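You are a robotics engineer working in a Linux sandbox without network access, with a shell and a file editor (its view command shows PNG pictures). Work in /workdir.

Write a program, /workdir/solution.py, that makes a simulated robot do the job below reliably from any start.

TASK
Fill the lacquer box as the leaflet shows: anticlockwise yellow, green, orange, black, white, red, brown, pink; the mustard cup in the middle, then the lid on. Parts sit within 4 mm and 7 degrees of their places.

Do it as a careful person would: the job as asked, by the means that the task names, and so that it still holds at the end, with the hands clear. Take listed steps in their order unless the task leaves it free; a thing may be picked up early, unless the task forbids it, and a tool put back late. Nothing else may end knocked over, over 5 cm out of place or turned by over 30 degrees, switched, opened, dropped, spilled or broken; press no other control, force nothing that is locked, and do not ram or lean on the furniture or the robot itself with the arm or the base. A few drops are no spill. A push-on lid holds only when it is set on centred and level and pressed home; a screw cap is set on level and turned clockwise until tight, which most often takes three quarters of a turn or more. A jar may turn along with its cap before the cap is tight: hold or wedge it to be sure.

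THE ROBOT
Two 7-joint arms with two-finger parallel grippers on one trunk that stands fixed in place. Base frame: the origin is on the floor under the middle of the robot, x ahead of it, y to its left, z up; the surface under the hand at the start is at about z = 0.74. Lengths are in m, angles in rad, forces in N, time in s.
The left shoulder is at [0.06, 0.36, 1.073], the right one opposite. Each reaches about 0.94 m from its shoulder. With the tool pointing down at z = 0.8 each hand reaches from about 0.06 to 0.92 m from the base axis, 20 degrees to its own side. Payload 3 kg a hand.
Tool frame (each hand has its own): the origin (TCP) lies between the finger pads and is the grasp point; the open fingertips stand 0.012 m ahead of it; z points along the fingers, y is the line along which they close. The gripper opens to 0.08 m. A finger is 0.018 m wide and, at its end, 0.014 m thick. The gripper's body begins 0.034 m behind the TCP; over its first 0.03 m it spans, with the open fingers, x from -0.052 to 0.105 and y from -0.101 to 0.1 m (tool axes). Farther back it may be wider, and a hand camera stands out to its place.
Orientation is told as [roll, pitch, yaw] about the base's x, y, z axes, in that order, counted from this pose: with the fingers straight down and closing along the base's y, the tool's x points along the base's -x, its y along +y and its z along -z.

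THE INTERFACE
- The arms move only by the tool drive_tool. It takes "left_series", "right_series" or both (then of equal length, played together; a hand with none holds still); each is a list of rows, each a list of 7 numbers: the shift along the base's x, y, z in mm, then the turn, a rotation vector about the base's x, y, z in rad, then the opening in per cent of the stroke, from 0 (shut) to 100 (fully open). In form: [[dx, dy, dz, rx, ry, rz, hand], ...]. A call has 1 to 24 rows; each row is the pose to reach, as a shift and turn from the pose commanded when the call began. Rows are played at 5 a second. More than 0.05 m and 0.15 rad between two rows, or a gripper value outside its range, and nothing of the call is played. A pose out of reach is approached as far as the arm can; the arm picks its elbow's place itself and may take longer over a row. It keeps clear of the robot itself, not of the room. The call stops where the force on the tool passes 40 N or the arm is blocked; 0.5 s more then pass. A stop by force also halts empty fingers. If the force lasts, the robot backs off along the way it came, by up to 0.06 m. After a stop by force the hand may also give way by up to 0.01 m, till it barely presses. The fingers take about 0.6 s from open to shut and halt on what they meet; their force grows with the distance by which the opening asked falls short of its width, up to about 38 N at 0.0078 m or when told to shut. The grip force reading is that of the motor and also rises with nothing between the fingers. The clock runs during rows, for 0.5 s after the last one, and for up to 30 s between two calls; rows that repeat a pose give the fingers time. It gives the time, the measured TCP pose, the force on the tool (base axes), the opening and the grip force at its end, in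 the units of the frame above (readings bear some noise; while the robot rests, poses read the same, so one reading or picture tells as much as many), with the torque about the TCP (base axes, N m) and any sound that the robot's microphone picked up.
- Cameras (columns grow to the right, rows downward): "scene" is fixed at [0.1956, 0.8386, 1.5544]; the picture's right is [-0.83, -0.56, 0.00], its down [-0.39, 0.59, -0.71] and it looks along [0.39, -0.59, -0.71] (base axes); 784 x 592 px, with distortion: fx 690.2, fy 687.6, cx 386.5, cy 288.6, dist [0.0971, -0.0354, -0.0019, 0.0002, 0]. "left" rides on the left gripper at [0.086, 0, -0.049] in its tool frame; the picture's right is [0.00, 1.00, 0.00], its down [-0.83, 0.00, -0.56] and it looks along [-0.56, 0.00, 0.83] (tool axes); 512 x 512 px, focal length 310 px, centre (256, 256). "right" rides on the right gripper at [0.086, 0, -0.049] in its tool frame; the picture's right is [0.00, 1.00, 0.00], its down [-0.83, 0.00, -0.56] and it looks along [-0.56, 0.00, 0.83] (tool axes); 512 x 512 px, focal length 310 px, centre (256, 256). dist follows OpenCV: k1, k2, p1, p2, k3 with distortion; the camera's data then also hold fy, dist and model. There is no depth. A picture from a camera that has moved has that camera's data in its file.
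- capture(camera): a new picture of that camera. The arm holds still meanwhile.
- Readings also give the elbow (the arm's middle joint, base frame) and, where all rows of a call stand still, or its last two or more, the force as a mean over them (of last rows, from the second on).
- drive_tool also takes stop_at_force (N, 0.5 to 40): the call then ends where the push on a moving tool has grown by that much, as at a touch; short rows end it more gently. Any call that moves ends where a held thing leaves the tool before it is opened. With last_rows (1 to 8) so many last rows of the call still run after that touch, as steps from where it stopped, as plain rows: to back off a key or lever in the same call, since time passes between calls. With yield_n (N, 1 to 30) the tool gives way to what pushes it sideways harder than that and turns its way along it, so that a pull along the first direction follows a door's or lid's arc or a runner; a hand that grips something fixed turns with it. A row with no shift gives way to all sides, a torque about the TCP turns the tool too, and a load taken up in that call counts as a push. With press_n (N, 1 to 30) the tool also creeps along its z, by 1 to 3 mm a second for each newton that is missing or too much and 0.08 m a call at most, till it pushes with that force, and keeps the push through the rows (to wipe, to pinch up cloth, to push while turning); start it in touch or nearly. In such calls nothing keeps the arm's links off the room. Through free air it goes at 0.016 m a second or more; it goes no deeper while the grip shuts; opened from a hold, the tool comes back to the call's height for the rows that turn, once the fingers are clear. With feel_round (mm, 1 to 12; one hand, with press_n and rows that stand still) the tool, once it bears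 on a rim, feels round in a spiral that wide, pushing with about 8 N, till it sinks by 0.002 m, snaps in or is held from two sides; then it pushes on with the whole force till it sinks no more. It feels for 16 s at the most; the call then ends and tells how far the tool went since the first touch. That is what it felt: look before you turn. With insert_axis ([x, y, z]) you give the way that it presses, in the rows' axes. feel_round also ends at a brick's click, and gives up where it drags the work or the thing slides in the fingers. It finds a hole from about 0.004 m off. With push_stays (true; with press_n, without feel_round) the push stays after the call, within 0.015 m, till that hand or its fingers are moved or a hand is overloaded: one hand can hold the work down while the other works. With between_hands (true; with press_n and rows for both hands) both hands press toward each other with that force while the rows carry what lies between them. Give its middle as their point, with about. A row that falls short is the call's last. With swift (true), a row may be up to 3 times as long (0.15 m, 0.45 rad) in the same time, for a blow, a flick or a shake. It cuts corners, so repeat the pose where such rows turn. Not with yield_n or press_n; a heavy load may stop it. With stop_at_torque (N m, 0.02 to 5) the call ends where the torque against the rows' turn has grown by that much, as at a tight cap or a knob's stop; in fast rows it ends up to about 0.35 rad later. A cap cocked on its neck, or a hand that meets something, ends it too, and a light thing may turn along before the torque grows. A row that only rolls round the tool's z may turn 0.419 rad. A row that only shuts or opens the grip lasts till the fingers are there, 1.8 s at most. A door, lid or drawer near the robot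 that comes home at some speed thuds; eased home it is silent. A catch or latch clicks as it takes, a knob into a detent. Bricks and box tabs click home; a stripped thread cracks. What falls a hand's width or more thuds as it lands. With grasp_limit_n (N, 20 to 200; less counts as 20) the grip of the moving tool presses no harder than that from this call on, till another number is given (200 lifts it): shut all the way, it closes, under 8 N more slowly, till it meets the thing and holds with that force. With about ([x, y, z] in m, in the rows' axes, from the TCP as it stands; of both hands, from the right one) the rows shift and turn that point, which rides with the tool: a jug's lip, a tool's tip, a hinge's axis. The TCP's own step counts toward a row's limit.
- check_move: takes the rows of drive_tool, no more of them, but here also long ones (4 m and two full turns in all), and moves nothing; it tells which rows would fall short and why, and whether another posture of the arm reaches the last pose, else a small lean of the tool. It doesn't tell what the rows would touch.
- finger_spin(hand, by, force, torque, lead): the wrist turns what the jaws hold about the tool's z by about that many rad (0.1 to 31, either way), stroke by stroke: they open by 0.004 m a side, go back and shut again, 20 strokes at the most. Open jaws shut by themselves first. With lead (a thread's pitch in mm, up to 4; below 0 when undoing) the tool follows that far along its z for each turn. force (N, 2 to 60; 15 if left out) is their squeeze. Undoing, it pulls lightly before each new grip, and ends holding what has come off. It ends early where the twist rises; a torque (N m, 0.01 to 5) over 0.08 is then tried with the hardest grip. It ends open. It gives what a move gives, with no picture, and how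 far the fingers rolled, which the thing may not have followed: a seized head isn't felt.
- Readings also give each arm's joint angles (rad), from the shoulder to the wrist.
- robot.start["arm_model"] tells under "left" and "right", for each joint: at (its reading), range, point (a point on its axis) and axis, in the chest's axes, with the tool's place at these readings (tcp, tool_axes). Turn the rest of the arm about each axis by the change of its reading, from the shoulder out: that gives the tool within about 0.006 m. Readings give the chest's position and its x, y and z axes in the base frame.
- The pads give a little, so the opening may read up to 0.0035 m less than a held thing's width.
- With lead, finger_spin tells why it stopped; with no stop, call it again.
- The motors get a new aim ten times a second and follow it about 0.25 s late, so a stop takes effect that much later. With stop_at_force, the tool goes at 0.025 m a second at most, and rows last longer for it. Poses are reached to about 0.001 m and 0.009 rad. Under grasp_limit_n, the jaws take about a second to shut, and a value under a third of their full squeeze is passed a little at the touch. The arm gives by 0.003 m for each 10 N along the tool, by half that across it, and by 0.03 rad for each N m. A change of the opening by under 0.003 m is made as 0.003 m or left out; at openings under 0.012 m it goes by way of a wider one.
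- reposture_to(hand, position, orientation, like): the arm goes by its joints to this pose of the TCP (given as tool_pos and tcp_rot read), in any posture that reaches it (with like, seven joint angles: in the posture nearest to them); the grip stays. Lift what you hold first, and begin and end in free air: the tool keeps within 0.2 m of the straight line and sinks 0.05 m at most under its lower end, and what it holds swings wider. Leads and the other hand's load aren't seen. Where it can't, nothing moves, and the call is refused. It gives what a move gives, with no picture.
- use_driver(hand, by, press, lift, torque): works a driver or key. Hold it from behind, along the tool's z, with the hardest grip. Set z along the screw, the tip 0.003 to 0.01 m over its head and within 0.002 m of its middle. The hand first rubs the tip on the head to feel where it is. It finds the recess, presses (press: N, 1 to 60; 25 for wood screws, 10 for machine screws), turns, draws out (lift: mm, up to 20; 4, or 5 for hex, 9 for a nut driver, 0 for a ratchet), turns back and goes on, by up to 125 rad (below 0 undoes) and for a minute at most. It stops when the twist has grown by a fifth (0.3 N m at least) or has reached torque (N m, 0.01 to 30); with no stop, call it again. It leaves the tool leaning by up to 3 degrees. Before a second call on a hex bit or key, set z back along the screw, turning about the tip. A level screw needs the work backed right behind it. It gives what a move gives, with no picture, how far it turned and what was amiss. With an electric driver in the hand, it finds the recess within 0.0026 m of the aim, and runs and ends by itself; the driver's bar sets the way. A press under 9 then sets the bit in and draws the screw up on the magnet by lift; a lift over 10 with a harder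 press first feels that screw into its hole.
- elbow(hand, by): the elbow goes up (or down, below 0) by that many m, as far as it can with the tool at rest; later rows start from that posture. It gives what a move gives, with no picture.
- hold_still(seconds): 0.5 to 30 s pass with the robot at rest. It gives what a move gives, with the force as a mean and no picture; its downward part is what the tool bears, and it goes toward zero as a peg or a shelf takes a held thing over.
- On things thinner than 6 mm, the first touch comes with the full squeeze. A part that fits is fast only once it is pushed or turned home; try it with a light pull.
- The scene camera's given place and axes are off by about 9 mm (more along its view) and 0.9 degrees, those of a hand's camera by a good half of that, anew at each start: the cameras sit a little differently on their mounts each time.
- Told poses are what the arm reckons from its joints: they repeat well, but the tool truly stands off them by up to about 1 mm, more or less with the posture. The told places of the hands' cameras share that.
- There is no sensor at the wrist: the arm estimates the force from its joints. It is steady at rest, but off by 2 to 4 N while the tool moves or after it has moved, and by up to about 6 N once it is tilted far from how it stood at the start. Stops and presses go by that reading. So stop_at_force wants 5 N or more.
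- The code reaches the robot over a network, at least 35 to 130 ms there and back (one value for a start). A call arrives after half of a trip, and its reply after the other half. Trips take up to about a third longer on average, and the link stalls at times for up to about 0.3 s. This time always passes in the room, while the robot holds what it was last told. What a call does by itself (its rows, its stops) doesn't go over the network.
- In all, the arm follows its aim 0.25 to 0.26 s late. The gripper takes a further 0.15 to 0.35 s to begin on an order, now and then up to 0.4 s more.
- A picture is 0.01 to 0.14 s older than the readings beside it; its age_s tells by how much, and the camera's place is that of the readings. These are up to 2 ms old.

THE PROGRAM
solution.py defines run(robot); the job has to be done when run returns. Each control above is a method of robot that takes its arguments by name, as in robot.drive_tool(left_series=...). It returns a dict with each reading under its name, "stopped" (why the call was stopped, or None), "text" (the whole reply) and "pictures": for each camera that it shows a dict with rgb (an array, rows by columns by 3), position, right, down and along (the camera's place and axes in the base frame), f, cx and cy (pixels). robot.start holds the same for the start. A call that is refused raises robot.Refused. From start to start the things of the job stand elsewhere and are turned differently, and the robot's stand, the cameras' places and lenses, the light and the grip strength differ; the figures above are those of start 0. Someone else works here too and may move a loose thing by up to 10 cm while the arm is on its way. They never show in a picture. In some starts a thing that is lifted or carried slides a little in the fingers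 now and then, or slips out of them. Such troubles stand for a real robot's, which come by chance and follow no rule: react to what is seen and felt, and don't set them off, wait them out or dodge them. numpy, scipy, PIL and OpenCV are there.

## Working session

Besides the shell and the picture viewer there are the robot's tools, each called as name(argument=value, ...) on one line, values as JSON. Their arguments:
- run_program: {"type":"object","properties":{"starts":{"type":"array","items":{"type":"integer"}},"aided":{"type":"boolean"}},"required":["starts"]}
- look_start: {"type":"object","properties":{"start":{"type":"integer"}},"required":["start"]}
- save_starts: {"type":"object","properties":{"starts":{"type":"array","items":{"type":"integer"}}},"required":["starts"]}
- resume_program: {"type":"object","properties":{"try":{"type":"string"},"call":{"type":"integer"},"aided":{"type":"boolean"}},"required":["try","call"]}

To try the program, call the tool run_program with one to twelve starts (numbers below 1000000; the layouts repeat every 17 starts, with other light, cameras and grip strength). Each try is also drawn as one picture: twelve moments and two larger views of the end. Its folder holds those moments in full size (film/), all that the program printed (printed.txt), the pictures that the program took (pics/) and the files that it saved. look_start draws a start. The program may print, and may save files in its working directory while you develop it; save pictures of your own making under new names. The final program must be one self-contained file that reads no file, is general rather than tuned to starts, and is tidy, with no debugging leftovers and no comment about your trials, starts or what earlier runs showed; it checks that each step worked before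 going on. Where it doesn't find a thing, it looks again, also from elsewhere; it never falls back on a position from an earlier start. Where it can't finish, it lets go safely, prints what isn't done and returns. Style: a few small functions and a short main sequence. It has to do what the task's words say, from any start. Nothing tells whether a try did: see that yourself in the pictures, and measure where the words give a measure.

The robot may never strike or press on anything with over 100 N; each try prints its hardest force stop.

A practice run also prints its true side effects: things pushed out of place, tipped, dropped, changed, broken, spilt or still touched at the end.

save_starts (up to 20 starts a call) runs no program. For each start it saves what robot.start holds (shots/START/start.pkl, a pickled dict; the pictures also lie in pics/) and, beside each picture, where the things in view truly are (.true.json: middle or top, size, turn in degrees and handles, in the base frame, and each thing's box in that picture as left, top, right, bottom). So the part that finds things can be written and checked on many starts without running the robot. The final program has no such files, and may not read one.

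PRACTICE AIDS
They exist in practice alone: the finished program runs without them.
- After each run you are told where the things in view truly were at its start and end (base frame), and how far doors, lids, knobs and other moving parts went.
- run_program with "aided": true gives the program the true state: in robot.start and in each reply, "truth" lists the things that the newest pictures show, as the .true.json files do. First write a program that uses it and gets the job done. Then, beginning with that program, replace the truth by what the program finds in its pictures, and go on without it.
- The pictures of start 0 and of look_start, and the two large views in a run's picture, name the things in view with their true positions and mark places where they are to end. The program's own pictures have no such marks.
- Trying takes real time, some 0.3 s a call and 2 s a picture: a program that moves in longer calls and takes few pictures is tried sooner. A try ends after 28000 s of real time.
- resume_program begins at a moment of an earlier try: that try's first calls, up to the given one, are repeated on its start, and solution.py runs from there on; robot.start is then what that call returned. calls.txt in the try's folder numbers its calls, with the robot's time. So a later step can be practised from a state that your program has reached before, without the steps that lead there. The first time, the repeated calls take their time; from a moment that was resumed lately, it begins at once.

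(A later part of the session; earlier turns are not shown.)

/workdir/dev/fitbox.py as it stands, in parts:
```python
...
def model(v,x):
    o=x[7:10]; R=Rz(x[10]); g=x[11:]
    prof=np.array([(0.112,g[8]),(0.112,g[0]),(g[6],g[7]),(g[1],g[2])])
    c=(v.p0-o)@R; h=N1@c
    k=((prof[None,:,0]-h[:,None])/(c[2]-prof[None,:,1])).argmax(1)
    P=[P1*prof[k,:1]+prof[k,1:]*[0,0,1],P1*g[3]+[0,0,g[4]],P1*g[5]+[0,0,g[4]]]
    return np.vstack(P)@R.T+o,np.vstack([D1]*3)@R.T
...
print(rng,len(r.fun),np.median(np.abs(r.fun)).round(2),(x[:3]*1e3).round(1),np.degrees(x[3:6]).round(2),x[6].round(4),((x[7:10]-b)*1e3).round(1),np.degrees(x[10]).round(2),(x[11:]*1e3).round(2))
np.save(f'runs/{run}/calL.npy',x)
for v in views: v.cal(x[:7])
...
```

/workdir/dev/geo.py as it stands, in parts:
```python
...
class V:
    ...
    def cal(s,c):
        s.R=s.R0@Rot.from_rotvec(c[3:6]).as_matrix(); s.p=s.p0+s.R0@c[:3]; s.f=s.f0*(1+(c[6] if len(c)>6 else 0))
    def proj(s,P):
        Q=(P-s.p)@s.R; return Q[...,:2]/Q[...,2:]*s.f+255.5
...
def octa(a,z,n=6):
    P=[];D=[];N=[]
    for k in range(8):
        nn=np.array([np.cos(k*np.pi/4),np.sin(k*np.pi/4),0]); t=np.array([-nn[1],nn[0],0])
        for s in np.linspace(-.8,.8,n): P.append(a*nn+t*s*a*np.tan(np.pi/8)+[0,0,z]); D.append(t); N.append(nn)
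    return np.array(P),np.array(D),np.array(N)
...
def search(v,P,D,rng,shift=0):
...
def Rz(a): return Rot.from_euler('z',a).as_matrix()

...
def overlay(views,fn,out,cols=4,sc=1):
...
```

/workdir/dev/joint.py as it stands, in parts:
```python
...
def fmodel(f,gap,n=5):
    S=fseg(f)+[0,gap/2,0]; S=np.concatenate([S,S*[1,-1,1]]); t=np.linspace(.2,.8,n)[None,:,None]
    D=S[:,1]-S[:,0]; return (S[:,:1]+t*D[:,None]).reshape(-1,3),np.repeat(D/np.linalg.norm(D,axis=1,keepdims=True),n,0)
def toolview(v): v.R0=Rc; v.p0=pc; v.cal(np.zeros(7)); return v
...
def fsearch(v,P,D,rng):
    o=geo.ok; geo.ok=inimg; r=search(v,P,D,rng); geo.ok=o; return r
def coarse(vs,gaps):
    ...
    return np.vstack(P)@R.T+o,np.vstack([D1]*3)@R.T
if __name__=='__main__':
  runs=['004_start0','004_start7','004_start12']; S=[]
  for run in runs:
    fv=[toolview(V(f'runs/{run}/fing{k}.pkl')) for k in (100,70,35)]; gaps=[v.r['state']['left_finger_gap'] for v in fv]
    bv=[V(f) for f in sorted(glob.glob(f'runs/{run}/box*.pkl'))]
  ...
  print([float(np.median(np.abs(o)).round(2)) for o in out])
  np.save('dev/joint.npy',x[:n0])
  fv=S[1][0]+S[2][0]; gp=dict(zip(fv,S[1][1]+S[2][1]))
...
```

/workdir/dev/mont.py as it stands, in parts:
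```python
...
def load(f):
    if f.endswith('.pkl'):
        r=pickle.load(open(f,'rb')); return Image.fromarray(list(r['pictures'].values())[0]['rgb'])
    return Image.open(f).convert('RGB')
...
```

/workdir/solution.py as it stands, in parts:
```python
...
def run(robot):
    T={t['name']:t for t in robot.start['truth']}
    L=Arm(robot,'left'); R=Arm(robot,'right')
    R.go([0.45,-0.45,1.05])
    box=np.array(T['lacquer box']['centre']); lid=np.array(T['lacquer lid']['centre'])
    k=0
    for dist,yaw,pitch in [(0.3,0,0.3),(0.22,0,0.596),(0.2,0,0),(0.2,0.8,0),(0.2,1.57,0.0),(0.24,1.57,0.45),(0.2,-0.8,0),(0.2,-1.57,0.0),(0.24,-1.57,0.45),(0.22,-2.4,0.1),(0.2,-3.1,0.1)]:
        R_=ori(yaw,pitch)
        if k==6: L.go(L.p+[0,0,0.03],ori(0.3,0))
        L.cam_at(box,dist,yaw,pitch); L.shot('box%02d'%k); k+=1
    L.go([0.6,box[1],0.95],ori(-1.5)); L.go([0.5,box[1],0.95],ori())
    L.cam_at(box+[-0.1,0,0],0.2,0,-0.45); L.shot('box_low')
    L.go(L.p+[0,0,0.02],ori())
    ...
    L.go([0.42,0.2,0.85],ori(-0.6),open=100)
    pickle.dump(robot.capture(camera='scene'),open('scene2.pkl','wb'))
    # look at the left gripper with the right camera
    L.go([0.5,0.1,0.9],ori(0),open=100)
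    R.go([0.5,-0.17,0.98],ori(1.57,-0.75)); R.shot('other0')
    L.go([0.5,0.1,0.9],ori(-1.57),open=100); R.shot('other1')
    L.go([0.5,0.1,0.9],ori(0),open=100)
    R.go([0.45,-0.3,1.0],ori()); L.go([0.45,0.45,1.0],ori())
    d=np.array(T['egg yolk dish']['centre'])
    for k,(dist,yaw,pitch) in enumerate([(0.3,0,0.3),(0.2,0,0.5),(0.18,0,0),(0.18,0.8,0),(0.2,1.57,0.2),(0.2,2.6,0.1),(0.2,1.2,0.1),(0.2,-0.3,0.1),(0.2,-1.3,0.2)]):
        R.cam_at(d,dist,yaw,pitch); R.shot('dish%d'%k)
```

View /workdir/pics/a.png

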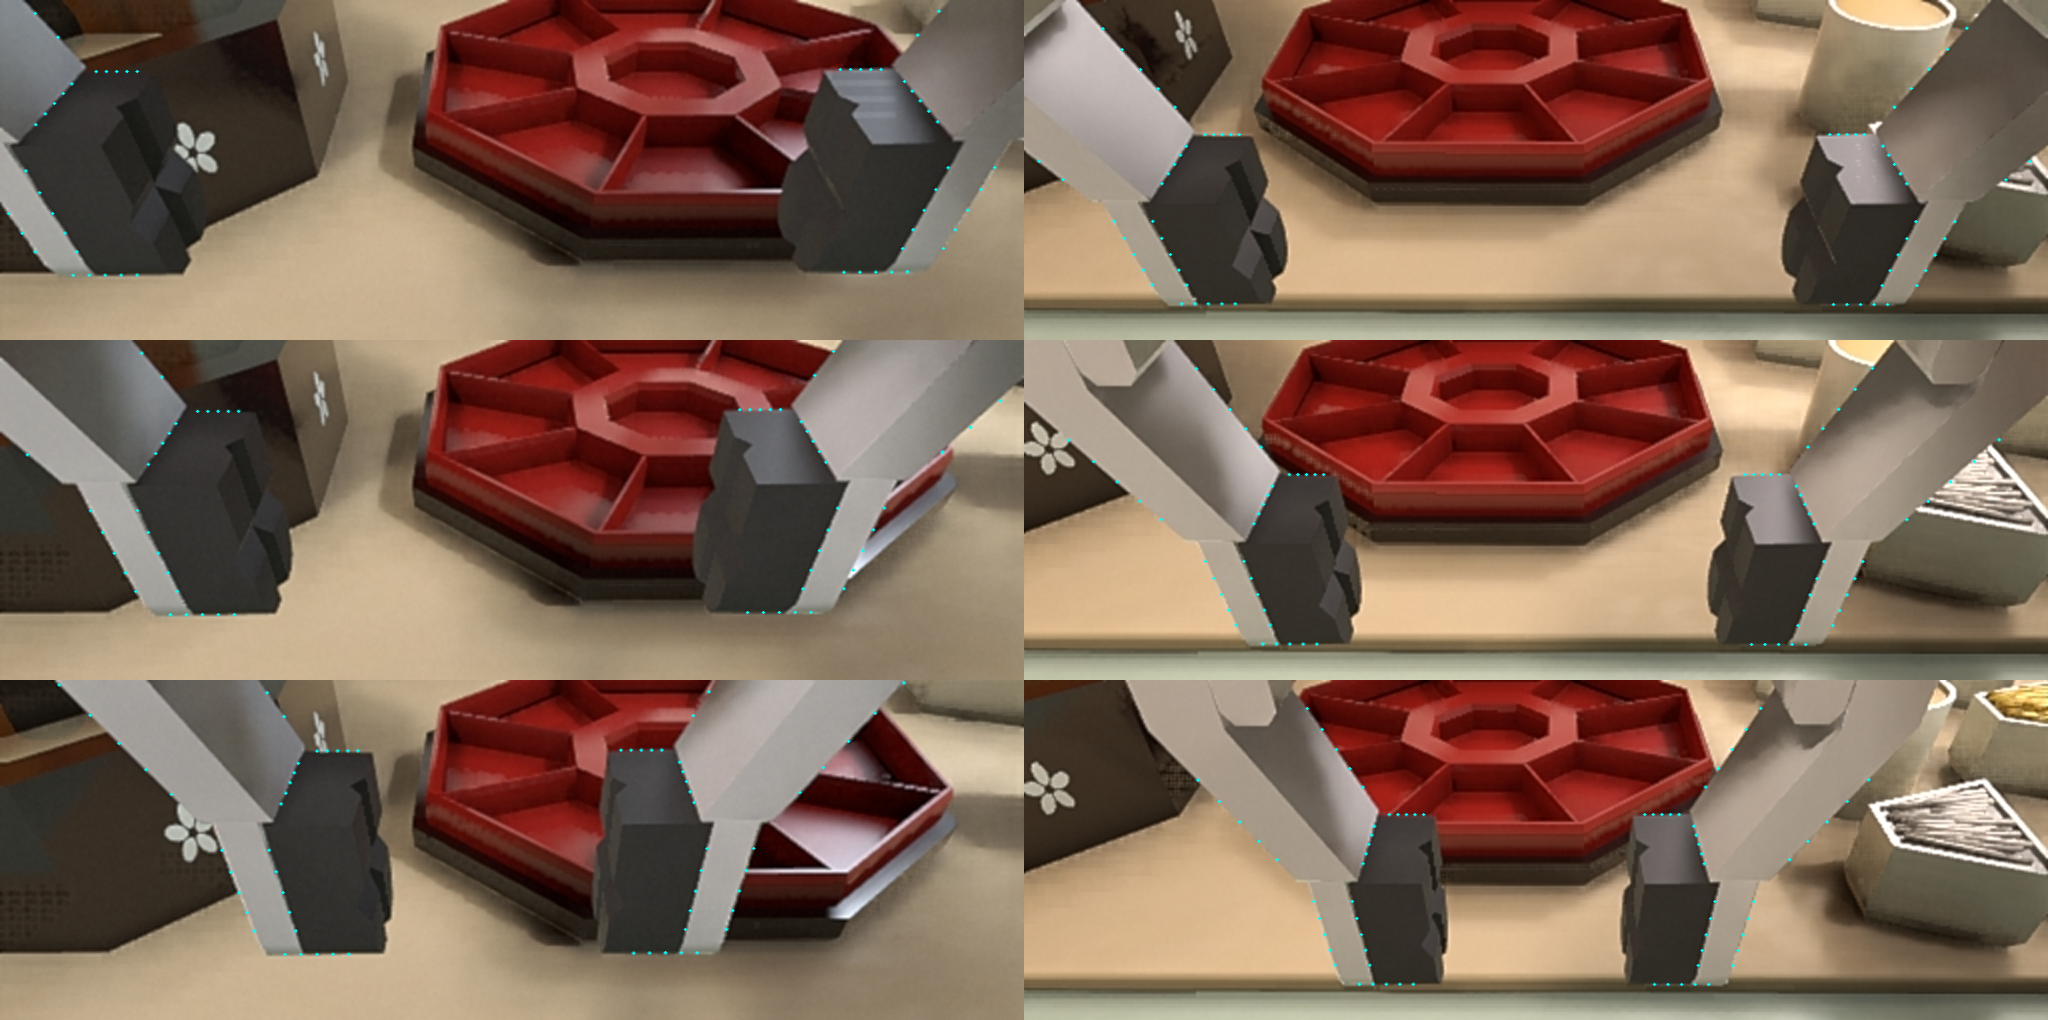

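```bash
cd /workdir; cat > dev/parts.py <<'EOF'
import sys; sys.path.insert(0,'dev')
from joint import *
xj=np.load('dev/joint.npy'); F=xj[:len(f0)]
def fcal(files):
    fv=[toolview(V(f)) for f in files]; gaps=[v.r['state'][v.r['side']+'_finger_gap'] for v in fv]
    c=coarse(fv,gaps)
    for rng in (4,3,2,2):
        obs=[]
        for v,g in zip(fv,gaps): v.cal(c); obs.append(fsearch(v,*fmodel(F,g),rng))
        def res(c):
            o=[]
            for v,g,(q,n,m,w) in zip(fv,gaps,obs): v.cal(c); o.append(((v.proj(fmodel(F,g)[0])-q)*n).sum(1)[m])
            return np.r_[np.concatenate(o),c[3:]/0.005*.6]
        c=least_squares(res,c,loss='cauchy',f_scale=.6,x_scale=1e-3).x
    return c
runs=['004_start0','004_start7','004_start12']
def fitshape(sets,model,g0,sig):
    # sets: (views, pose0); pose = x y z yaw
    x=np.r_[g0,np.concatenate([s[1] for s in sets])]; n=len(g0)
    def each(x):
        for i,(vs,_) in enumerate(sets):
            b=x[n+4*i:n+4*i+4]; R=Rz(b[3])
            for v in vs:
                P,D,m=model(x[:n],(v.p-b[:3])@R); yield v,P@R.T+b[:3],D@R.T,m
    x0=x.copy(); sg=np.r_[sig,np.tile([.002,.002,.0003,.05],len(sets))]
    for rng in (5,4,3,2,2,1.5):
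        obs=[(search(v,P,D,rng),m) for v,P,D,m in each(x)]
        res=lambda x:np.r_[np.concatenate([((v.proj(P)-o[0])*o[1]).sum(1)[o[2]&m] for (v,P,D,_),(o,m) in zip(each(x),obs)]),(x-x0)/sg*.3]
        r=least_squares(res,x,loss='cauchy',f_scale=max(.3,rng/6),x_scale=1e-3); x=r.x
    print('dims',(x[:n]*1e3).round(2),'res',np.median(abs(r.fun)).round(2),'\n',((x-x0)[n:].reshape(-1,4)*1e3).round(1).tolist())
    return x,list(each(x))
def segs(S,n=6):
    S=np.array(S,float); t=np.linspace(.15,.85,n)[None,:,None]; D=S[:,1]-S[:,0]
    return (S[:,:1]+t*D[:,None]).reshape(-1,3),np.repeat(D/np.linalg.norm(D,axis=1,keepdims=True),n,0)
def dish(g,c):
    h,wl,ws,t,H,Hb=g
    def trap(t,z):
        k=(wl-ws)/(2*h); s=np.hypot(1,k)
        return np.array([(-(wl-k*t-s*t),-h+t,z),(wl-k*t-s*t,-h+t,z),(ws+k*t-s*t,h-t,z),(-(ws+k*t-s*t),h-t,z)])
    o,i,b=trap(0,H),trap(t,H),trap(0,Hb); S=[];M=[]
    face=[np.cross(o[(k+1)%4]-o[k],[0,0,1])@(c-o[k])>0.0004 for k in range(4)]
    for k in range(4):
        S+=[(o[k],o[(k+1)%4]),(i[k],i[(k+1)%4]),(b[k],b[(k+1)%4]),(o[k],b[k])]; M+=[True,True,face[k],face[k] or face[k-1]]
    return (*segs(S),np.repeat(M,6))
def circ(r,z,n=24):
    a=np.arange(n)*2*np.pi/n; return np.c_[r*np.cos(a),r*np.sin(a),z+0*a],np.c_[-np.sin(a),np.cos(a),0*a]
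def cup(g,c):
    (P,D),(P2,D2),(P3,D3)=circ(g[0],g[2]),circ(g[1],g[2]),circ(g[3],0)
    return np.r_[P,P2,P3],np.r_[D,D2,D3],np.r_[np.ones(48,bool),(P3*(c-P3)).sum(1)>0.001]
def lid(g,c):
    P,D,N=octa(g[0],g[1]); P2=octa(g[2],g[1])[0]; P3=octa(g[0],0)[0]; P4,D4=circ(g[3],g[4])
    return np.r_[P,P2,P3,P4],np.r_[D,D,D,D4],np.r_[np.ones(96,bool),(N*(c-P3)).sum(1)>0.01,np.ones(24,bool) if np.hypot(*c[:2])<0.03 else (P4*c).sum(1)<0]
if __name__=='__main__':
  ds=[];cs=[];ls=[]
  for run in runs:
    cl=np.load(f'runs/{run}/calL.npy')[:6]
    for ks in ((100,),(100,35)):
        c=fcal([f'runs/{run}/fing{k}.pkl' for k in ks]); print(run,ks,((c-cl)[:3]*1e3).round(1),np.degrees((c-cl)[3:]).round(2))
    cr=fcal([f'runs/{run}/dish{k}.pkl' for k in (0,3,6)]); print('  right',(cr[:3]*1e3).round(1),np.degrees(cr[3:]).round(2)); np.save(f'runs/{run}/calR.npy',cr)
    vs=[V(f'runs/{run}/dish{k}.pkl') for k in range(9)]; [v.cal(cr) for v in vs]
    T={t['name']:t for v in vs for t in v.r['truth']}; pose=lambda n:np.r_[T[n]['centre'][:2],0.749,np.radians(T[n]['yaw'])]
    ds.append((vs,pose('egg yolk dish'))); cs.append((vs,pose('mustard cup')))
    lv=[V(f'runs/{run}/{k}.pkl') for k in ('lid0','lid1','lid2','lid3','box04','box05')]; [v.cal(cl) for v in lv]
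    T.update({t['name']:t for v in lv for t in v.r['truth']}); ls.append((lv,pose('lacquer lid')))
  x,e=fitshape(ds,dish,np.array([.0275,.0385,.0157,.0025,.03,0]),[.002]*6); E={v:P[m] for v,P,D,m in e}
  x,e=fitshape(cs,cup,np.array([.027,.024,.046,.027]),[.002]*4); E={v:np.r_[E[v],P[m]] for v,P,D,m in e}
  x,e=fitshape(ls,lid,np.array([.112,.056,.097,.012,.075]),[.003]*5); E.update({v:P[m] for v,P,D,m in e})
  overlay([ds[0][0][2],ds[1][0][4],ds[2][0][5],ls[0][0][1],ls[1][0][2],ls[2][0][4]],lambda v:E[v],'pics/a.png',3,1.25)
EOF
time python3 dev/parts.py
```

```text
004_start0 (100,) [-0.5 -0.3  0.3] [-0.21  0.23 -0.09]
004_start0 (100, 35) [-0.4 -0.1  0.1] [-0.05  0.21 -0.11]
  right [ 4.5 -1.2  4.3] [-0.23 -0.62  0.22]
004_start7 (100,) [-6.7  2.7 -5.2] [ 3.19  1.66 -1.12]
004_start7 (100, 35) [-0.   0.1 -0. ] [0.07 0.02 0.02]
  right [ 4.4  5.3 -1.9] [ 0.24 -0.48 -0.03]
004_start12 (100,) [ 0.2 -0.2  0.2] [-0.15 -0.04  0.1 ]
004_start12 (100, 35) [-0.  -0.1  0.1] [-0.07  0.05  0.05]
  right [ 1.6 -4.9 -1.8] [ 0.16 -0.56 -0.01]
dims [27.63 38.68 15.92  2.89 29.4   4.36] res 0.33 
 [[-0.1, -0.8, 0.3, -11.5], [-0.3, -0.3, -0.1, 3.9], [-0.5, -0.8, -0.1, -8.2]]
dims [26.91 24.09 41.26 27.24] res 0.31 
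 [[0.2, -0.9, 4.2, -32.2], [0.0, -0.6, 4.1, -4.1], [-0.1, -0.8, 4.0, -0.4]]
dims [111.92  54.69  96.15  15.61  40.18] res 0.25 
 [[0.4, 0.0, -0.8, -3.5], [0.4, 0.5, -0.3, -0.3], [0.1, 1.4, -0.0, 0.4]]
real	0m26.671s
user	0m38.007s
sys	0m0.461s
```

View /workdir/pics/a.png

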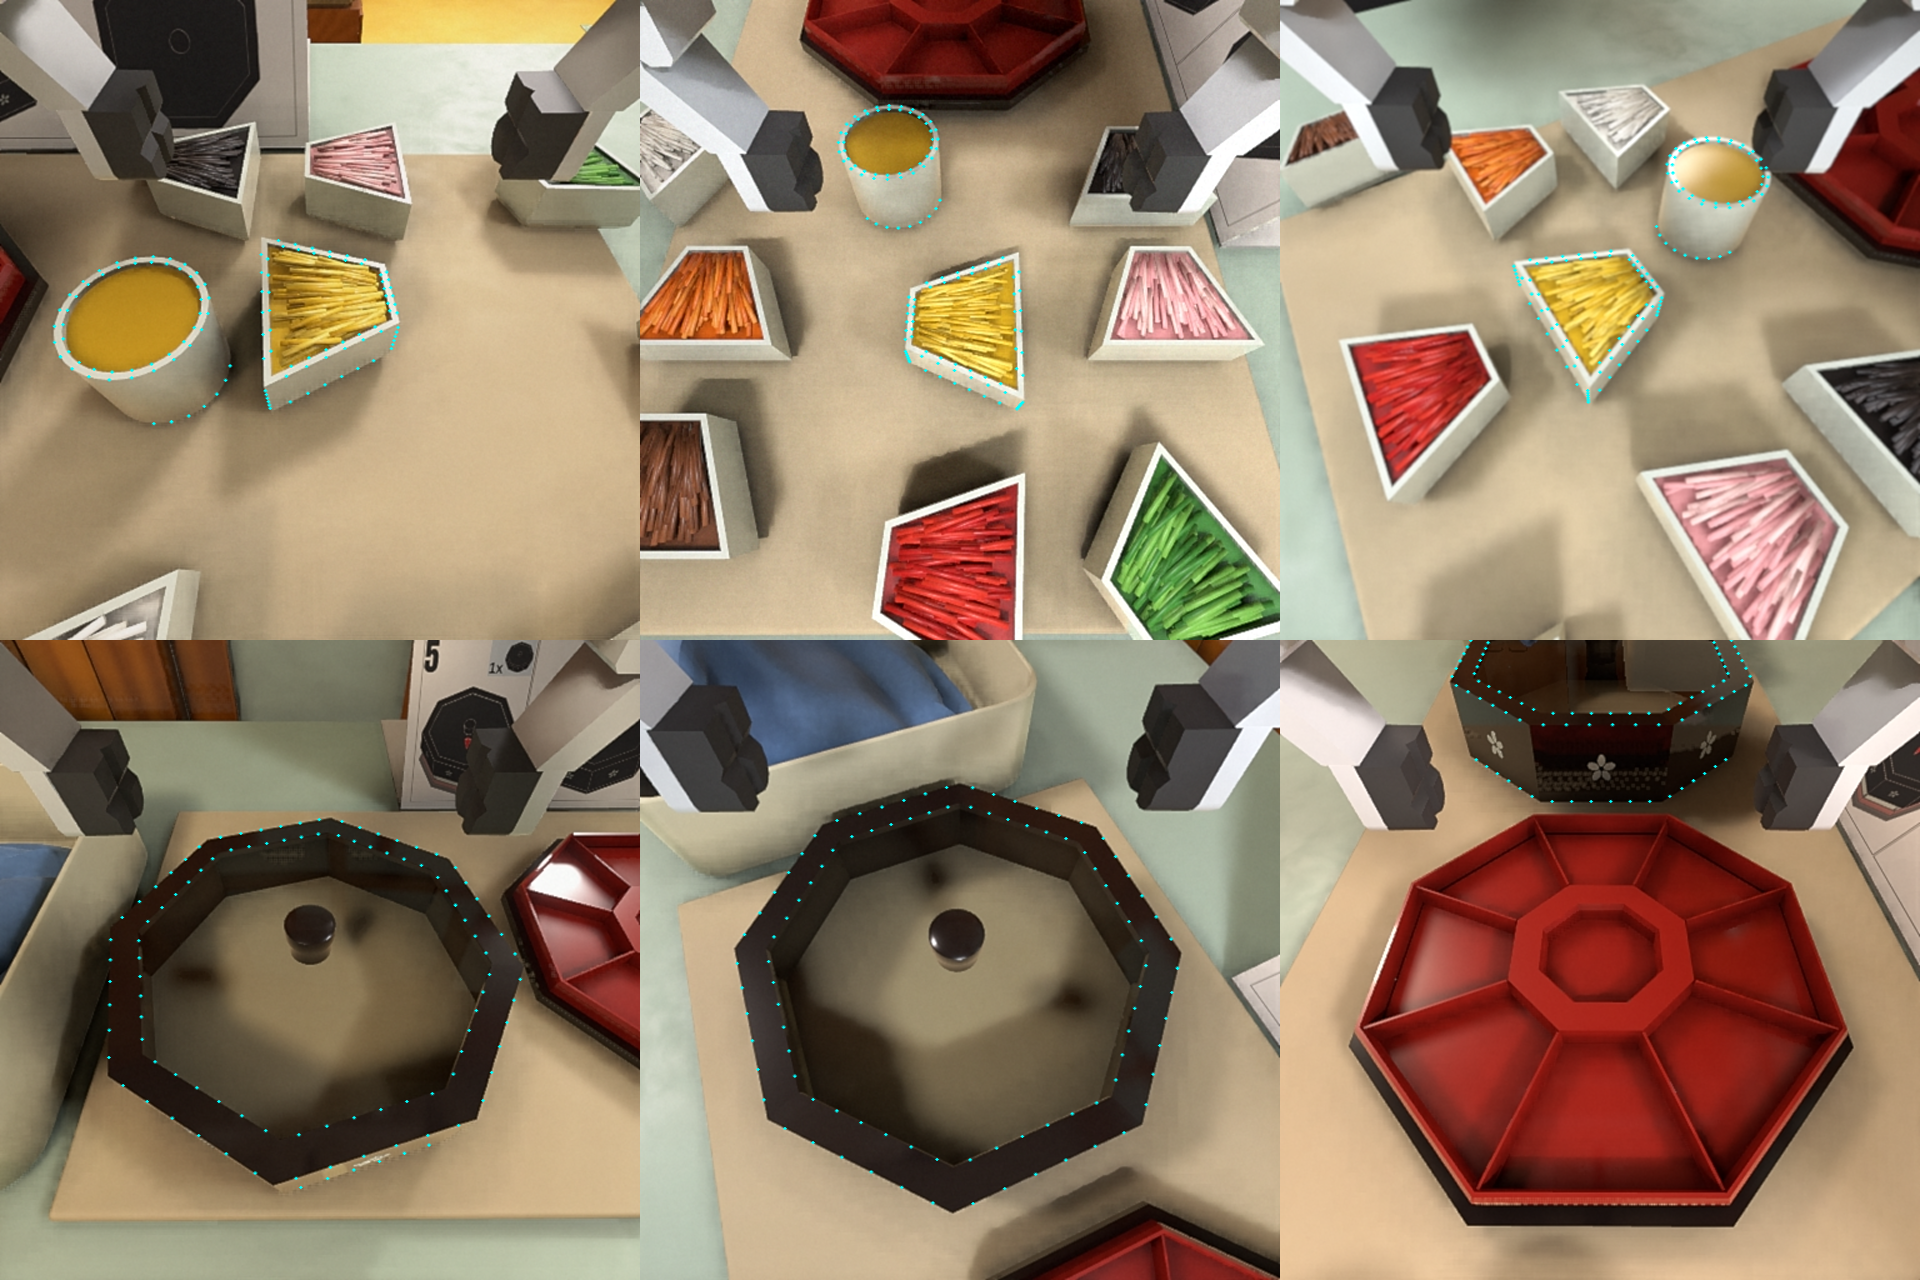

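```bash
cd /workdir
cat > dev/collect.py <<'EOF'
import pickle
import numpy as np
from scipy.spatial.transform import Rotation
DOWN=np.diag([-1.,1,-1])
def pose(p=(0,0,0),R=np.eye(3)):
    T=np.eye(4); T[:3,:3],T[:3,3]=R,p; return T
def turn(*v): return Rotation.from_rotvec(v).as_matrix()
def tool_down(p,yaw=0,pitch=0): return pose(p,turn(0,0,yaw)@turn(0,pitch,0)@DOWN)
class Arm:
    def __init__(s,robot,side):
        s.robot,s.side=robot,side; s.sign=1 if side=='left' else -1
        s.shoulder=np.array([0.06,0.36*s.sign,1.073]); s.opening=0.08; s.read(robot.start); s.log=[]
    def read(s,r):
        s.tool=pose(r[s.side+'_tool_pos'],Rotation.from_euler('xyz',r[s.side+'_tcp_rot']).as_matrix()@DOWN); s.gap=r[s.side+'_finger_gap']; s.last=r
    def angles(s,T):
        axis=np.cross([0,0,-1],T[:3,2]); tilt=axis*np.arccos(np.clip(-T[2,2],-1,1))/max(np.linalg.norm(axis),1e-9)
        x=(turn(*-tilt)@T[:3,:3])[:,0]; out=T[:3,3]-s.shoulder; az=np.arctan2(out[1],out[0])
        mid=az-s.sign*0.785
        return np.r_[tilt[:2],mid+(np.arctan2(-x[1],-x[0])-mid+np.pi)%(2*np.pi)-np.pi],mid
    def stretch(s,T):
        d=s.shoulder-T[:3,3]+0.207*T[:3,2]; along=d@T[:3,2]
        return np.hypot(along,np.linalg.norm(d-along*T[:3,2])-0.088)
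    def move(s,T,step=0.04,**kw):
        a,b=s.angles(s.tool)[0],s.angles(T)[0]; p,q=s.tool[:3,3],T[:3,3]
        n=int(np.ceil(max(np.linalg.norm(q-p)/step,np.linalg.norm(b-a)/0.135,1)))
        path=[pose(p+(q-p)*t,turn(*(a+(b-a)*t)[:2],0)@turn(0,0,(a+(b-a)*t)[2])@DOWN) for t in np.linspace(0,1,n+1)]
        for k in range(0,n,21):
            o=path[k]; rows=[[*(1000*(W-o)[:3,3]),*Rotation.from_matrix(W[:3,:3]@o[:3,:3].T).as_rotvec(),s.opening/0.0008] for W in path[k+1:k+22]]
            s.read(s.robot.drive_tool(**{s.side+'_series':np.array(rows+rows[-1:]).tolist()},**kw))
            if s.last['stopped']: print('STOP',s.last['stopped']); return False
        e=np.linalg.norm(s.tool[:3,3]-q)
        if e>0.003: print('short',s.side,q.round(2),round(e,3),round(s.stretch(T),3))
    def jaws(s,o):
        s.opening=o; s.read(s.robot.drive_tool(**{s.side+'_series':[[0,0,0,0,0,0,o/0.0008]]*4}))
    def shot(s,tag):
        r=s.robot.capture(camera=s.side); s.log.append(dict(tag=tag,side=s.side,gap=s.gap,pic=r['pictures'][s.side],truth=r.get('truth'),q=s.last[s.side+'_joint angles']))
def run(robot):
    T={t['name']:t for t in robot.start['truth']}
    L,R=Arm(robot,'left'),Arm(robot,'right')
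    for A in (L,R):
        A.move(tool_down([0.42,0.42*A.sign,1.0])); 
    for A,p in ((L,[0.42,0.25,0.95]),(R,[0.42,-0.2,0.95])):
        A.move(tool_down(p,0,0.45)); A.jaws(0.028); A.shot('cal'); A.jaws(0.08); A.shot('cal')
    for p,pitch in (([0.62,0.2,1.03],0.3),([0.6,0.45,1.05],0.35),([0.62,0.1,1.0],-0.2)):
        L.move(tool_down(p,0,pitch)); L.shot('survey')
    L.move(tool_down([0.42,0.45,1.0]))
    for p,pitch in (([0.46,-0.08,1.02],0.45),([0.64,-0.04,1.0],0.3),([0.66,-0.22,1.0],0.35)):
        R.move(tool_down(p,0,pitch)); R.shot('survey')
    for k,(n,t) in enumerate(T.items()):
        if 'dish' in n and (t['tilt'] or k%2==int(robot.start['left_tool_pos'][0]*1e4)%2) or 'cup' in n:
            p=np.array(t['centre'])+[0,0,0.1]; yaw=np.radians(t['yaw']); yaw=(yaw-0.9+np.pi/2)%np.pi-np.pi/2+0.9
            W=tool_down(p,yaw)
            for lean in np.arange(0,0.7,0.05):
                d=p-R.shoulder; ax=np.cross([0,0,-1],d); W=pose(p,turn(*(ax/np.linalg.norm(ax)*lean))@turn(0,0,yaw)@DOWN); W[:3,3]=p-[0,0,0.085]-0.085*W[:3,2]
                if R.stretch(W)<0.71: break
            R.move(W); R.shot('close '+n)
    pickle.dump(L.log+R.log,open('log.pkl','wb'))
EOF
cp dev/collect.py solution.py
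```

```text
(no output)
```

run_program(starts=[20,21,22,23,28,31,36,47], aided=true)

```text
start 20: the program ran to its end; ended at 52 s after 37 calls; force stops 0; side effects: none; picture: runs/005_start20/film.png
truly, at the start (base frame, m): egg yolk dish middle [0.655, -0.047, 0.764], turned 0.0 degrees; cucumber dish middle [0.838, -0.207, 0.76], turned -70.0 degrees; carrot dish middle [0.542, -0.029, 0.764], turned -33.0 degrees; mushroom dish middle [0.772, 0.04, 0.764], turned 0.0 degrees; radish dish middle [0.501, 0.064, 0.764], turned 7.0 degrees; red pepper dish middle [0.744, -0.183, 0.764], turned 106.0 degrees; beef dish middle [0.375, -0.014, 0.755], turned -88.0 degrees; shrimp dish middle [0.801, -0.051, 0.764], turned 165.0 degrees; mustard cup middle [0.658, 0.056, 0.772], turned -63.0 degrees; lacquer lid middle [0.61, 0.49, 0.788], turned 0.0 degrees; lacquer box middle [0.655, 0.225, 0.761], turned -90.0 degrees; beige platter board middle [0.655, 0.215, 0.744], turned -90.0 degrees; platter leaflet middle [0.928, 0.215, 0.873], turned -90.0 degrees
truly, at the end (base frame, m): egg yolk dish middle [0.655, -0.047, 0.764], turned 0.0 degrees; cucumber dish middle [0.838, -0.207, 0.76], turned -70.0 degrees; carrot dish middle [0.542, -0.029, 0.764], turned -33.0 degrees; mushroom dish middle [0.772, 0.04, 0.764], turned 0.0 degrees; radish dish middle [0.501, 0.064, 0.764], turned 7.0 degrees; red pepper dish middle [0.744, -0.183, 0.764], turned 106.0 degrees; beef dish middle [0.375, -0.014, 0.755], turned -88.0 degrees; shrimp dish middle [0.801, -0.051, 0.764], turned 165.0 degrees; mustard cup middle [0.658, 0.056, 0.772], turned -63.0 degrees; lacquer lid middle [0.61, 0.49, 0.788], turned 0.0 degrees; beige platter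 board middle [0.655, 0.215, 0.744], turned -90.0 degrees; lacquer box middle [0.655, 0.225, 0.761], turned -90.0 degrees; platter leaflet middle [0.928, 0.215, 0.873], turned -90.0 degrees; blue shorts middle [0.62, 0.741, 0.777], its own corners (two of the hem, then the upper outer ends) [[0.609, 0.696, 0.745], [0.739, 0.705, 0.745], [0.738, 0.809, 0.75], [0.59, 0.835, 0.746]], the middle of its top edge [0.695, 0.762, 0.745], 18% lying open; washing basket middle [0.64, 0.748, 0.78], turned 0.0 degrees

start 21: the program ran to its end; ended at 51 s after 39 calls; force stops 0; side effects: none; picture: runs/005_start21/film.png
truly, at the start (base frame, m): egg yolk dish middle [0.754, -0.058, 0.764], turned -33.0 degrees; cucumber dish middle [0.86, -0.156, 0.761], turned 180.0 degrees; carrot dish middle [0.598, -0.098, 0.764], turned -115.0 degrees; mushroom dish middle [0.847, 0.11, 0.764], turned 25.0 degrees; radish dish middle [0.638, 0.09, 0.764], turned 0.0 degrees; red pepper dish middle [0.733, -0.158, 0.762], turned -94.0 degrees; beef dish middle [0.5, 0.05, 0.755], turned 68.0 degrees; shrimp dish middle [0.872, 0.003, 0.764], turned 0.0 degrees; mustard cup middle [0.755, 0.09, 0.772], turned -90.0 degrees; lacquer lid middle [0.679, 0.532, 0.788], turned 90.0 degrees; lacquer box middle [0.755, 0.275, 0.761], turned -90.0 degrees; beige platter board middle [0.755, 0.265, 0.744], turned -90.0 degrees
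truly, at the end (base frame, m): egg yolk dish middle [0.754, -0.058, 0.764], turned -33.0 degrees; cucumber dish middle [0.86, -0.156, 0.761], turned 180.0 degrees; carrot dish middle [0.598, -0.098, 0.764], turned -115.0 degrees; mushroom dish middle [0.847, 0.11, 0.764], turned 25.0 degrees; radish dish middle [0.638, 0.09, 0.764], turned 0.0 degrees; red pepper dish middle [0.733, -0.158, 0.762], turned -94.0 degrees; shrimp dish middle [0.872, 0.003, 0.764], turned 0.0 degrees; mustard cup middle [0.755, 0.09, 0.772], turned -90.0 degrees; lacquer lid middle [0.679, 0.532, 0.788], turned 90.0 degrees; beige platter board middle [0.755, 0.265, 0.744], turned -90.0 degrees; lacquer box middle [0.755, 0.275, 0.761], turned -90.0 degrees; platter leaflet middle [1.028, 0.265, 0.873], turned -90.0 degrees

start 22: the program ran to its end; ended at 49 s after 37 calls; force stops 0; side effects: none; picture: runs/005_start22/film.png
truly, at the start (base frame, m): egg yolk dish middle [0.668, -0.137, 0.764], turned 178.0 degrees; cucumber dish middle [0.792, -0.26, 0.764], turned -33.0 degrees; carrot dish middle [0.499, -0.151, 0.764], turned -100.0 degrees; mushroom dish middle [0.772, -0.06, 0.764], turned 0.0 degrees; radish dish middle [0.48, -0.017, 0.763], turned 179.0 degrees; red pepper dish middle [0.644, -0.276, 0.764], turned 31.0 degrees; beef dish middle [0.538, -0.234, 0.764], turned 0.0 degrees; shrimp dish middle [0.837, -0.153, 0.761], turned -164.0 degrees; mustard cup middle [0.655, -0.06, 0.772], turned -90.0 degrees; lacquer lid middle [0.655, 0.39, 0.788], turned -90.0 degrees; lacquer box middle [0.655, 0.125, 0.761], turned -90.0 degrees; beige platter board middle [0.655, 0.115, 0.744], turned -90.0 degrees
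truly, at the end (base frame, m): egg yolk dish middle [0.668, -0.137, 0.764], turned 178.0 degrees; mushroom dish middle [0.772, -0.06, 0.764], turned 0.0 degrees; radish dish middle [0.48, -0.017, 0.763], turned 179.0 degrees; beef dish middle [0.538, -0.234, 0.764], turned 0.0 degrees; shrimp dish middle [0.837, -0.153, 0.761], turned -164.0 degrees; mustard cup middle [0.655, -0.06, 0.772], turned -90.0 degrees; lacquer lid middle [0.655, 0.39, 0.788], turned -90.0 degrees; beige platter board middle [0.655, 0.115, 0.744], turned -90.0 degrees; lacquer box middle [0.655, 0.125, 0.761], turned -90.0 degrees; platter leaflet middle [0.928, 0.115, 0.873], turned -90.0 degrees; washing basket middle [0.64, 0.648, 0.78], turned 0.0 degrees

start 23: the program ran to its end; ended at 47 s after 35 calls; force stops 0; side effects: none; picture: runs/005_start23/film.png
truly, at the start (base frame, m): egg yolk dish middle [0.7, -0.038, 0.764], turned -81.0 degrees; cucumber dish middle [0.885, -0.148, 0.761], turned -162.0 degrees; carrot dish middle [0.588, 0.003, 0.764], turned 0.0 degrees; mushroom dish middle [0.822, 0.09, 0.764], turned 0.0 degrees; radish dish middle [0.429, 0.123, 0.755], turned -129.0 degrees; red pepper dish middle [0.706, -0.162, 0.761], turned -165.0 degrees; beef dish middle [0.436, -0.09, 0.755], turned -170.0 degrees; shrimp dish middle [0.822, 0.003, 0.764], turned 0.0 degrees; mustard cup middle [0.68, 0.05, 0.772], turned 102.0 degrees; lacquer lid middle [0.656, 0.538, 0.788], turned -174.0 degrees; lacquer box middle [0.705, 0.275, 0.761], turned -90.0 degrees; beige platter board middle [0.705, 0.265, 0.744], turned -90.0 degrees
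truly, at the end (base frame, m): egg yolk dish middle [0.7, -0.038, 0.764], turned -81.0 degrees; cucumber dish middle [0.885, -0.148, 0.761], turned -162.0 degrees; carrot dish middle [0.588, 0.003, 0.764], turned 0.0 degrees; mushroom dish middle [0.822, 0.09, 0.764], turned 0.0 degrees; radish dish middle [0.429, 0.123, 0.755], turned -129.0 degrees; red pepper dish middle [0.706, -0.162, 0.761], turned -165.0 degrees; beef dish middle [0.436, -0.09, 0.755], turned -170.0 degrees; shrimp dish middle [0.822, 0.003, 0.764], turned 0.0 degrees; mustard cup middle [0.68, 0.05, 0.772], turned 102.0 degrees; lacquer lid middle [0.656, 0.538, 0.788], turned -174.0 degrees; beige platter board middle [0.705, 0.265, 0.744], turned -90.0 degrees; lacquer box middle [0.705, 0.275, 0.761], turned -90.0 degrees; platter leaflet middle [0.978, 0.265, 0.873], turned -90.0 degrees

start 28: the program ran to its end; ended at 46 s after 37 calls; force stops 0; side effects: none; picture: runs/005_start28/film.png
truly, at the start (base frame, m): egg yolk dish middle [0.705, 0.003, 0.764], turned 0.0 degrees; cucumber dish middle [0.857, -0.151, 0.763], turned -5.0 degrees; carrot dish middle [0.529, 0.002, 0.763], turned -148.0 degrees; mushroom dish middle [0.789, 0.11, 0.764], turned -170.0 degrees; radish dish middle [0.588, 0.09, 0.764], turned 0.0 degrees; red pepper dish middle [0.696, -0.125, 0.764], turned -67.0 degrees; beef dish middle [0.521, -0.099, 0.761], turned 29.0 degrees; shrimp dish middle [0.806, 0.004, 0.764], turned -40.0 degrees; mustard cup middle [0.705, 0.09, 0.772], turned -90.0 degrees; lacquer lid middle [0.705, 0.54, 0.788], turned -90.0 degrees; lacquer box middle [0.705, 0.275, 0.761], turned -90.0 degrees; beige platter board middle [0.705,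 0.265, 0.744], turned -90.0 degrees
truly, at the end (base frame, m): egg yolk dish middle [0.705, 0.003, 0.764], turned 0.0 degrees; cucumber dish middle [0.857, -0.151, 0.763], turned -5.0 degrees; carrot dish middle [0.529, 0.002, 0.763], turned -148.0 degrees; mushroom dish middle [0.789, 0.11, 0.764], turned -170.0 degrees; radish dish middle [0.588, 0.09, 0.764], turned 0.0 degrees; red pepper dish middle [0.696, -0.125, 0.764], turned -67.0 degrees; shrimp dish middle [0.806, 0.004, 0.764], turned -40.0 degrees; mustard cup middle [0.705, 0.09, 0.772], turned -90.0 degrees; lacquer lid middle [0.705, 0.54, 0.788], turned -90.0 degrees; beige platter board middle [0.705, 0.265, 0.744], turned -90.0 degrees; lacquer box middle [0.705, 0.275, 0.761], turned -90.0 degrees; platter leaflet middle [0.98, 0.302, 0.873], turned -91.0 degrees

start 31: the program ran to its end; ended at 43 s after 35 calls; force stops 0; side effects: none; picture: runs/005_start31/film.png
truly, at the start (base frame, m): egg yolk dish middle [0.655, -0.147, 0.764], turned 0.0 degrees; cucumber dish middle [0.772, -0.234, 0.764], turned 0.0 degrees; carrot dish middle [0.538, -0.147, 0.764], turned 0.0 degrees; mushroom dish middle [0.772, -0.06, 0.764], turned 0.0 degrees; radish dish middle [0.48, -0.06, 0.763], turned -142.0 degrees; red pepper dish middle [0.603, -0.273, 0.764], turned 143.0 degrees; beef dish middle [0.469, -0.249, 0.761], turned -81.0 degrees; shrimp dish middle [0.811, -0.144, 0.764], turned -166.0 degrees; mustard cup middle [0.663, -0.05, 0.772], turned 158.0 degrees; lacquer lid middle [0.655, 0.39, 0.788], turned -90.0 degrees; lacquer box middle [0.655, 0.125, 0.761], turned -90.0 degrees; beige platter board middle [0.655, 0.115, 0.744], turned -90.0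 degrees
truly, at the end (base frame, m): egg yolk dish middle [0.655, -0.147, 0.764], turned 0.0 degrees; cucumber dish middle [0.772, -0.234, 0.764], turned 0.0 degrees; carrot dish middle [0.538, -0.147, 0.764], turned 0.0 degrees; mushroom dish middle [0.772, -0.06, 0.764], turned 0.0 degrees; red pepper dish middle [0.603, -0.273, 0.764], turned 143.0 degrees; beef dish middle [0.469, -0.249, 0.761], turned -81.0 degrees; shrimp dish middle [0.811, -0.144, 0.764], turned -166.0 degrees; mustard cup middle [0.663, -0.05, 0.772], turned 158.0 degrees; lacquer lid middle [0.655, 0.39, 0.788], turned -90.0 degrees; beige platter board middle [0.655, 0.115, 0.744], turned -90.0 degrees; lacquer box middle [0.655, 0.125, 0.761], turned -90.0 degrees; platter leaflet middle [0.928, 0.115, 0.873], turned -90.0 degrees; blue shorts middle [0.619, 0.642, 0.777], its own corners (two of the hem, then the upper outer ends) [[0.609, 0.596, 0.745], [0.739, 0.605, 0.745], [0.737, 0.71, 0.75], [0.589, 0.735, 0.746]], the middle of its top edge [0.695, 0.662, 0.745], 18% lying open; washing basket middle [0.64, 0.648, 0.78], turned 0.0 degrees

start 36: the program ran to its end; ended at 45 s after 35 calls; force stops 0; side effects: none; picture: runs/005_start36/film.png
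truly, at the start (base frame, m): egg yolk dish middle [0.705, 0.003, 0.764], turned 0.0 degrees; cucumber dish middle [0.854, -0.121, 0.764], turned -147.0 degrees; carrot dish middle [0.424, -0.012, 0.755], turned 79.0 degrees; mushroom dish middle [0.805, 0.083, 0.764], turned -10.0 degrees; radish dish middle [0.509, 0.104, 0.755], turned -157.0 degrees; red pepper dish middle [0.717, -0.114, 0.764], turned -45.0 degrees; beef dish middle [0.588, -0.084, 0.764], turned 0.0 degrees; shrimp dish middle [0.851, -0.012, 0.764], turned 107.0 degrees; mustard cup middle [0.705, 0.09, 0.772], turned -90.0 degrees; lacquer lid middle [0.685, 0.525, 0.788], turned -84.0 degrees; lacquer box middle [0.705, 0.275, 0.761], turned -90.0 degrees; beige platter board middle [0.705, 0.265, 0.744], turned -90.0 degrees
truly, at the end (base frame, m): egg yolk dish middle [0.705, 0.003, 0.764], turned 0.0 degrees; cucumber dish middle [0.854, -0.121, 0.764], turned -147.0 degrees; carrot dish middle [0.424, -0.012, 0.755], turned 79.0 degrees; mushroom dish middle [0.805, 0.083, 0.764], turned -10.0 degrees; radish dish middle [0.509, 0.104, 0.755], turned -157.0 degrees; red pepper dish middle [0.717, -0.114, 0.764], turned -45.0 degrees; beef dish middle [0.588, -0.084, 0.764], turned 0.0 degrees; shrimp dish middle [0.851, -0.012, 0.764], turned 107.0 degrees; mustard cup middle [0.705, 0.09, 0.772], turned -90.0 degrees; lacquer lid middle [0.685, 0.525, 0.788], turned -84.0 degrees; beige platter board middle [0.705, 0.265, 0.744], turned -90.0 degrees; lacquer box middle [0.705, 0.275, 0.761], turned -90.0 degrees; platter leaflet middle [0.978, 0.265, 0.873], turned -90.0 degrees

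start 47: the program ran to its end; ended at 50 s after 37 calls; force stops 0; side effects: none; picture: runs/005_start47/film.png
truly, at the start (base frame, m): egg yolk dish middle [0.63, -0.189, 0.764], turned -113.0 degrees; cucumber dish middle [0.827, -0.066, 0.764], turned -102.0 degrees; carrot dish middle [0.418, -0.075, 0.755], turned 151.0 degrees; mushroom dish middle [0.772, 0.04, 0.764], turned 0.0 degrees; radish dish middle [0.514, 0.034, 0.764], turned -87.0 degrees; red pepper dish middle [0.748, -0.213, 0.76], turned -179.0 degrees; beef dish middle [0.538, -0.134, 0.764], turned 0.0 degrees; shrimp dish middle [0.655, -0.047, 0.764], turned -82.0 degrees; mustard cup middle [0.653, 0.054, 0.772], turned 28.0 degrees; lacquer lid middle [0.637, 0.498, 0.788], turned 171.0 degrees; lacquer box middle [0.655, 0.225, 0.761], turned -90.0 degrees; beige platter board middle [0.655, 0.215, 0.744], turned -90.0 degrees; platter leaflet middle [0.928, 0.215, 0.873], turned -90.0 degrees
truly, at the end (base frame, m): cucumber dish middle [0.827, -0.066, 0.764], turned -102.0 degrees; mushroom dish middle [0.772, 0.04, 0.764], turned 0.0 degrees; radish dish middle [0.514, 0.034, 0.764], turned -87.0 degrees; red pepper dish middle [0.748, -0.213, 0.76], turned -179.0 degrees; shrimp dish middle [0.655, -0.047, 0.764], turned -82.0 degrees; mustard cup middle [0.653, 0.054, 0.772], turned 28.0 degrees; lacquer lid middle [0.637, 0.498, 0.788], turned 171.0 degrees; beige platter board middle [0.655, 0.215, 0.744], turned -90.0 degrees; lacquer box middle [0.655, 0.225, 0.761], turned -90.0 degrees; platter leaflet middle [0.928, 0.215, 0.873], turned -90.0 degrees; blue shorts middle [0.62, 0.741, 0.777], its own corners (two of the hem, then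 the upper outer ends) [[0.609, 0.696, 0.745], [0.739, 0.705, 0.745], [0.738, 0.809, 0.75], [0.59, 0.835, 0.746]], the middle of its top edge [0.695, 0.762, 0.745], 18% lying open; washing basket middle [0.64, 0.748, 0.78], turned 0.0 degrees
```

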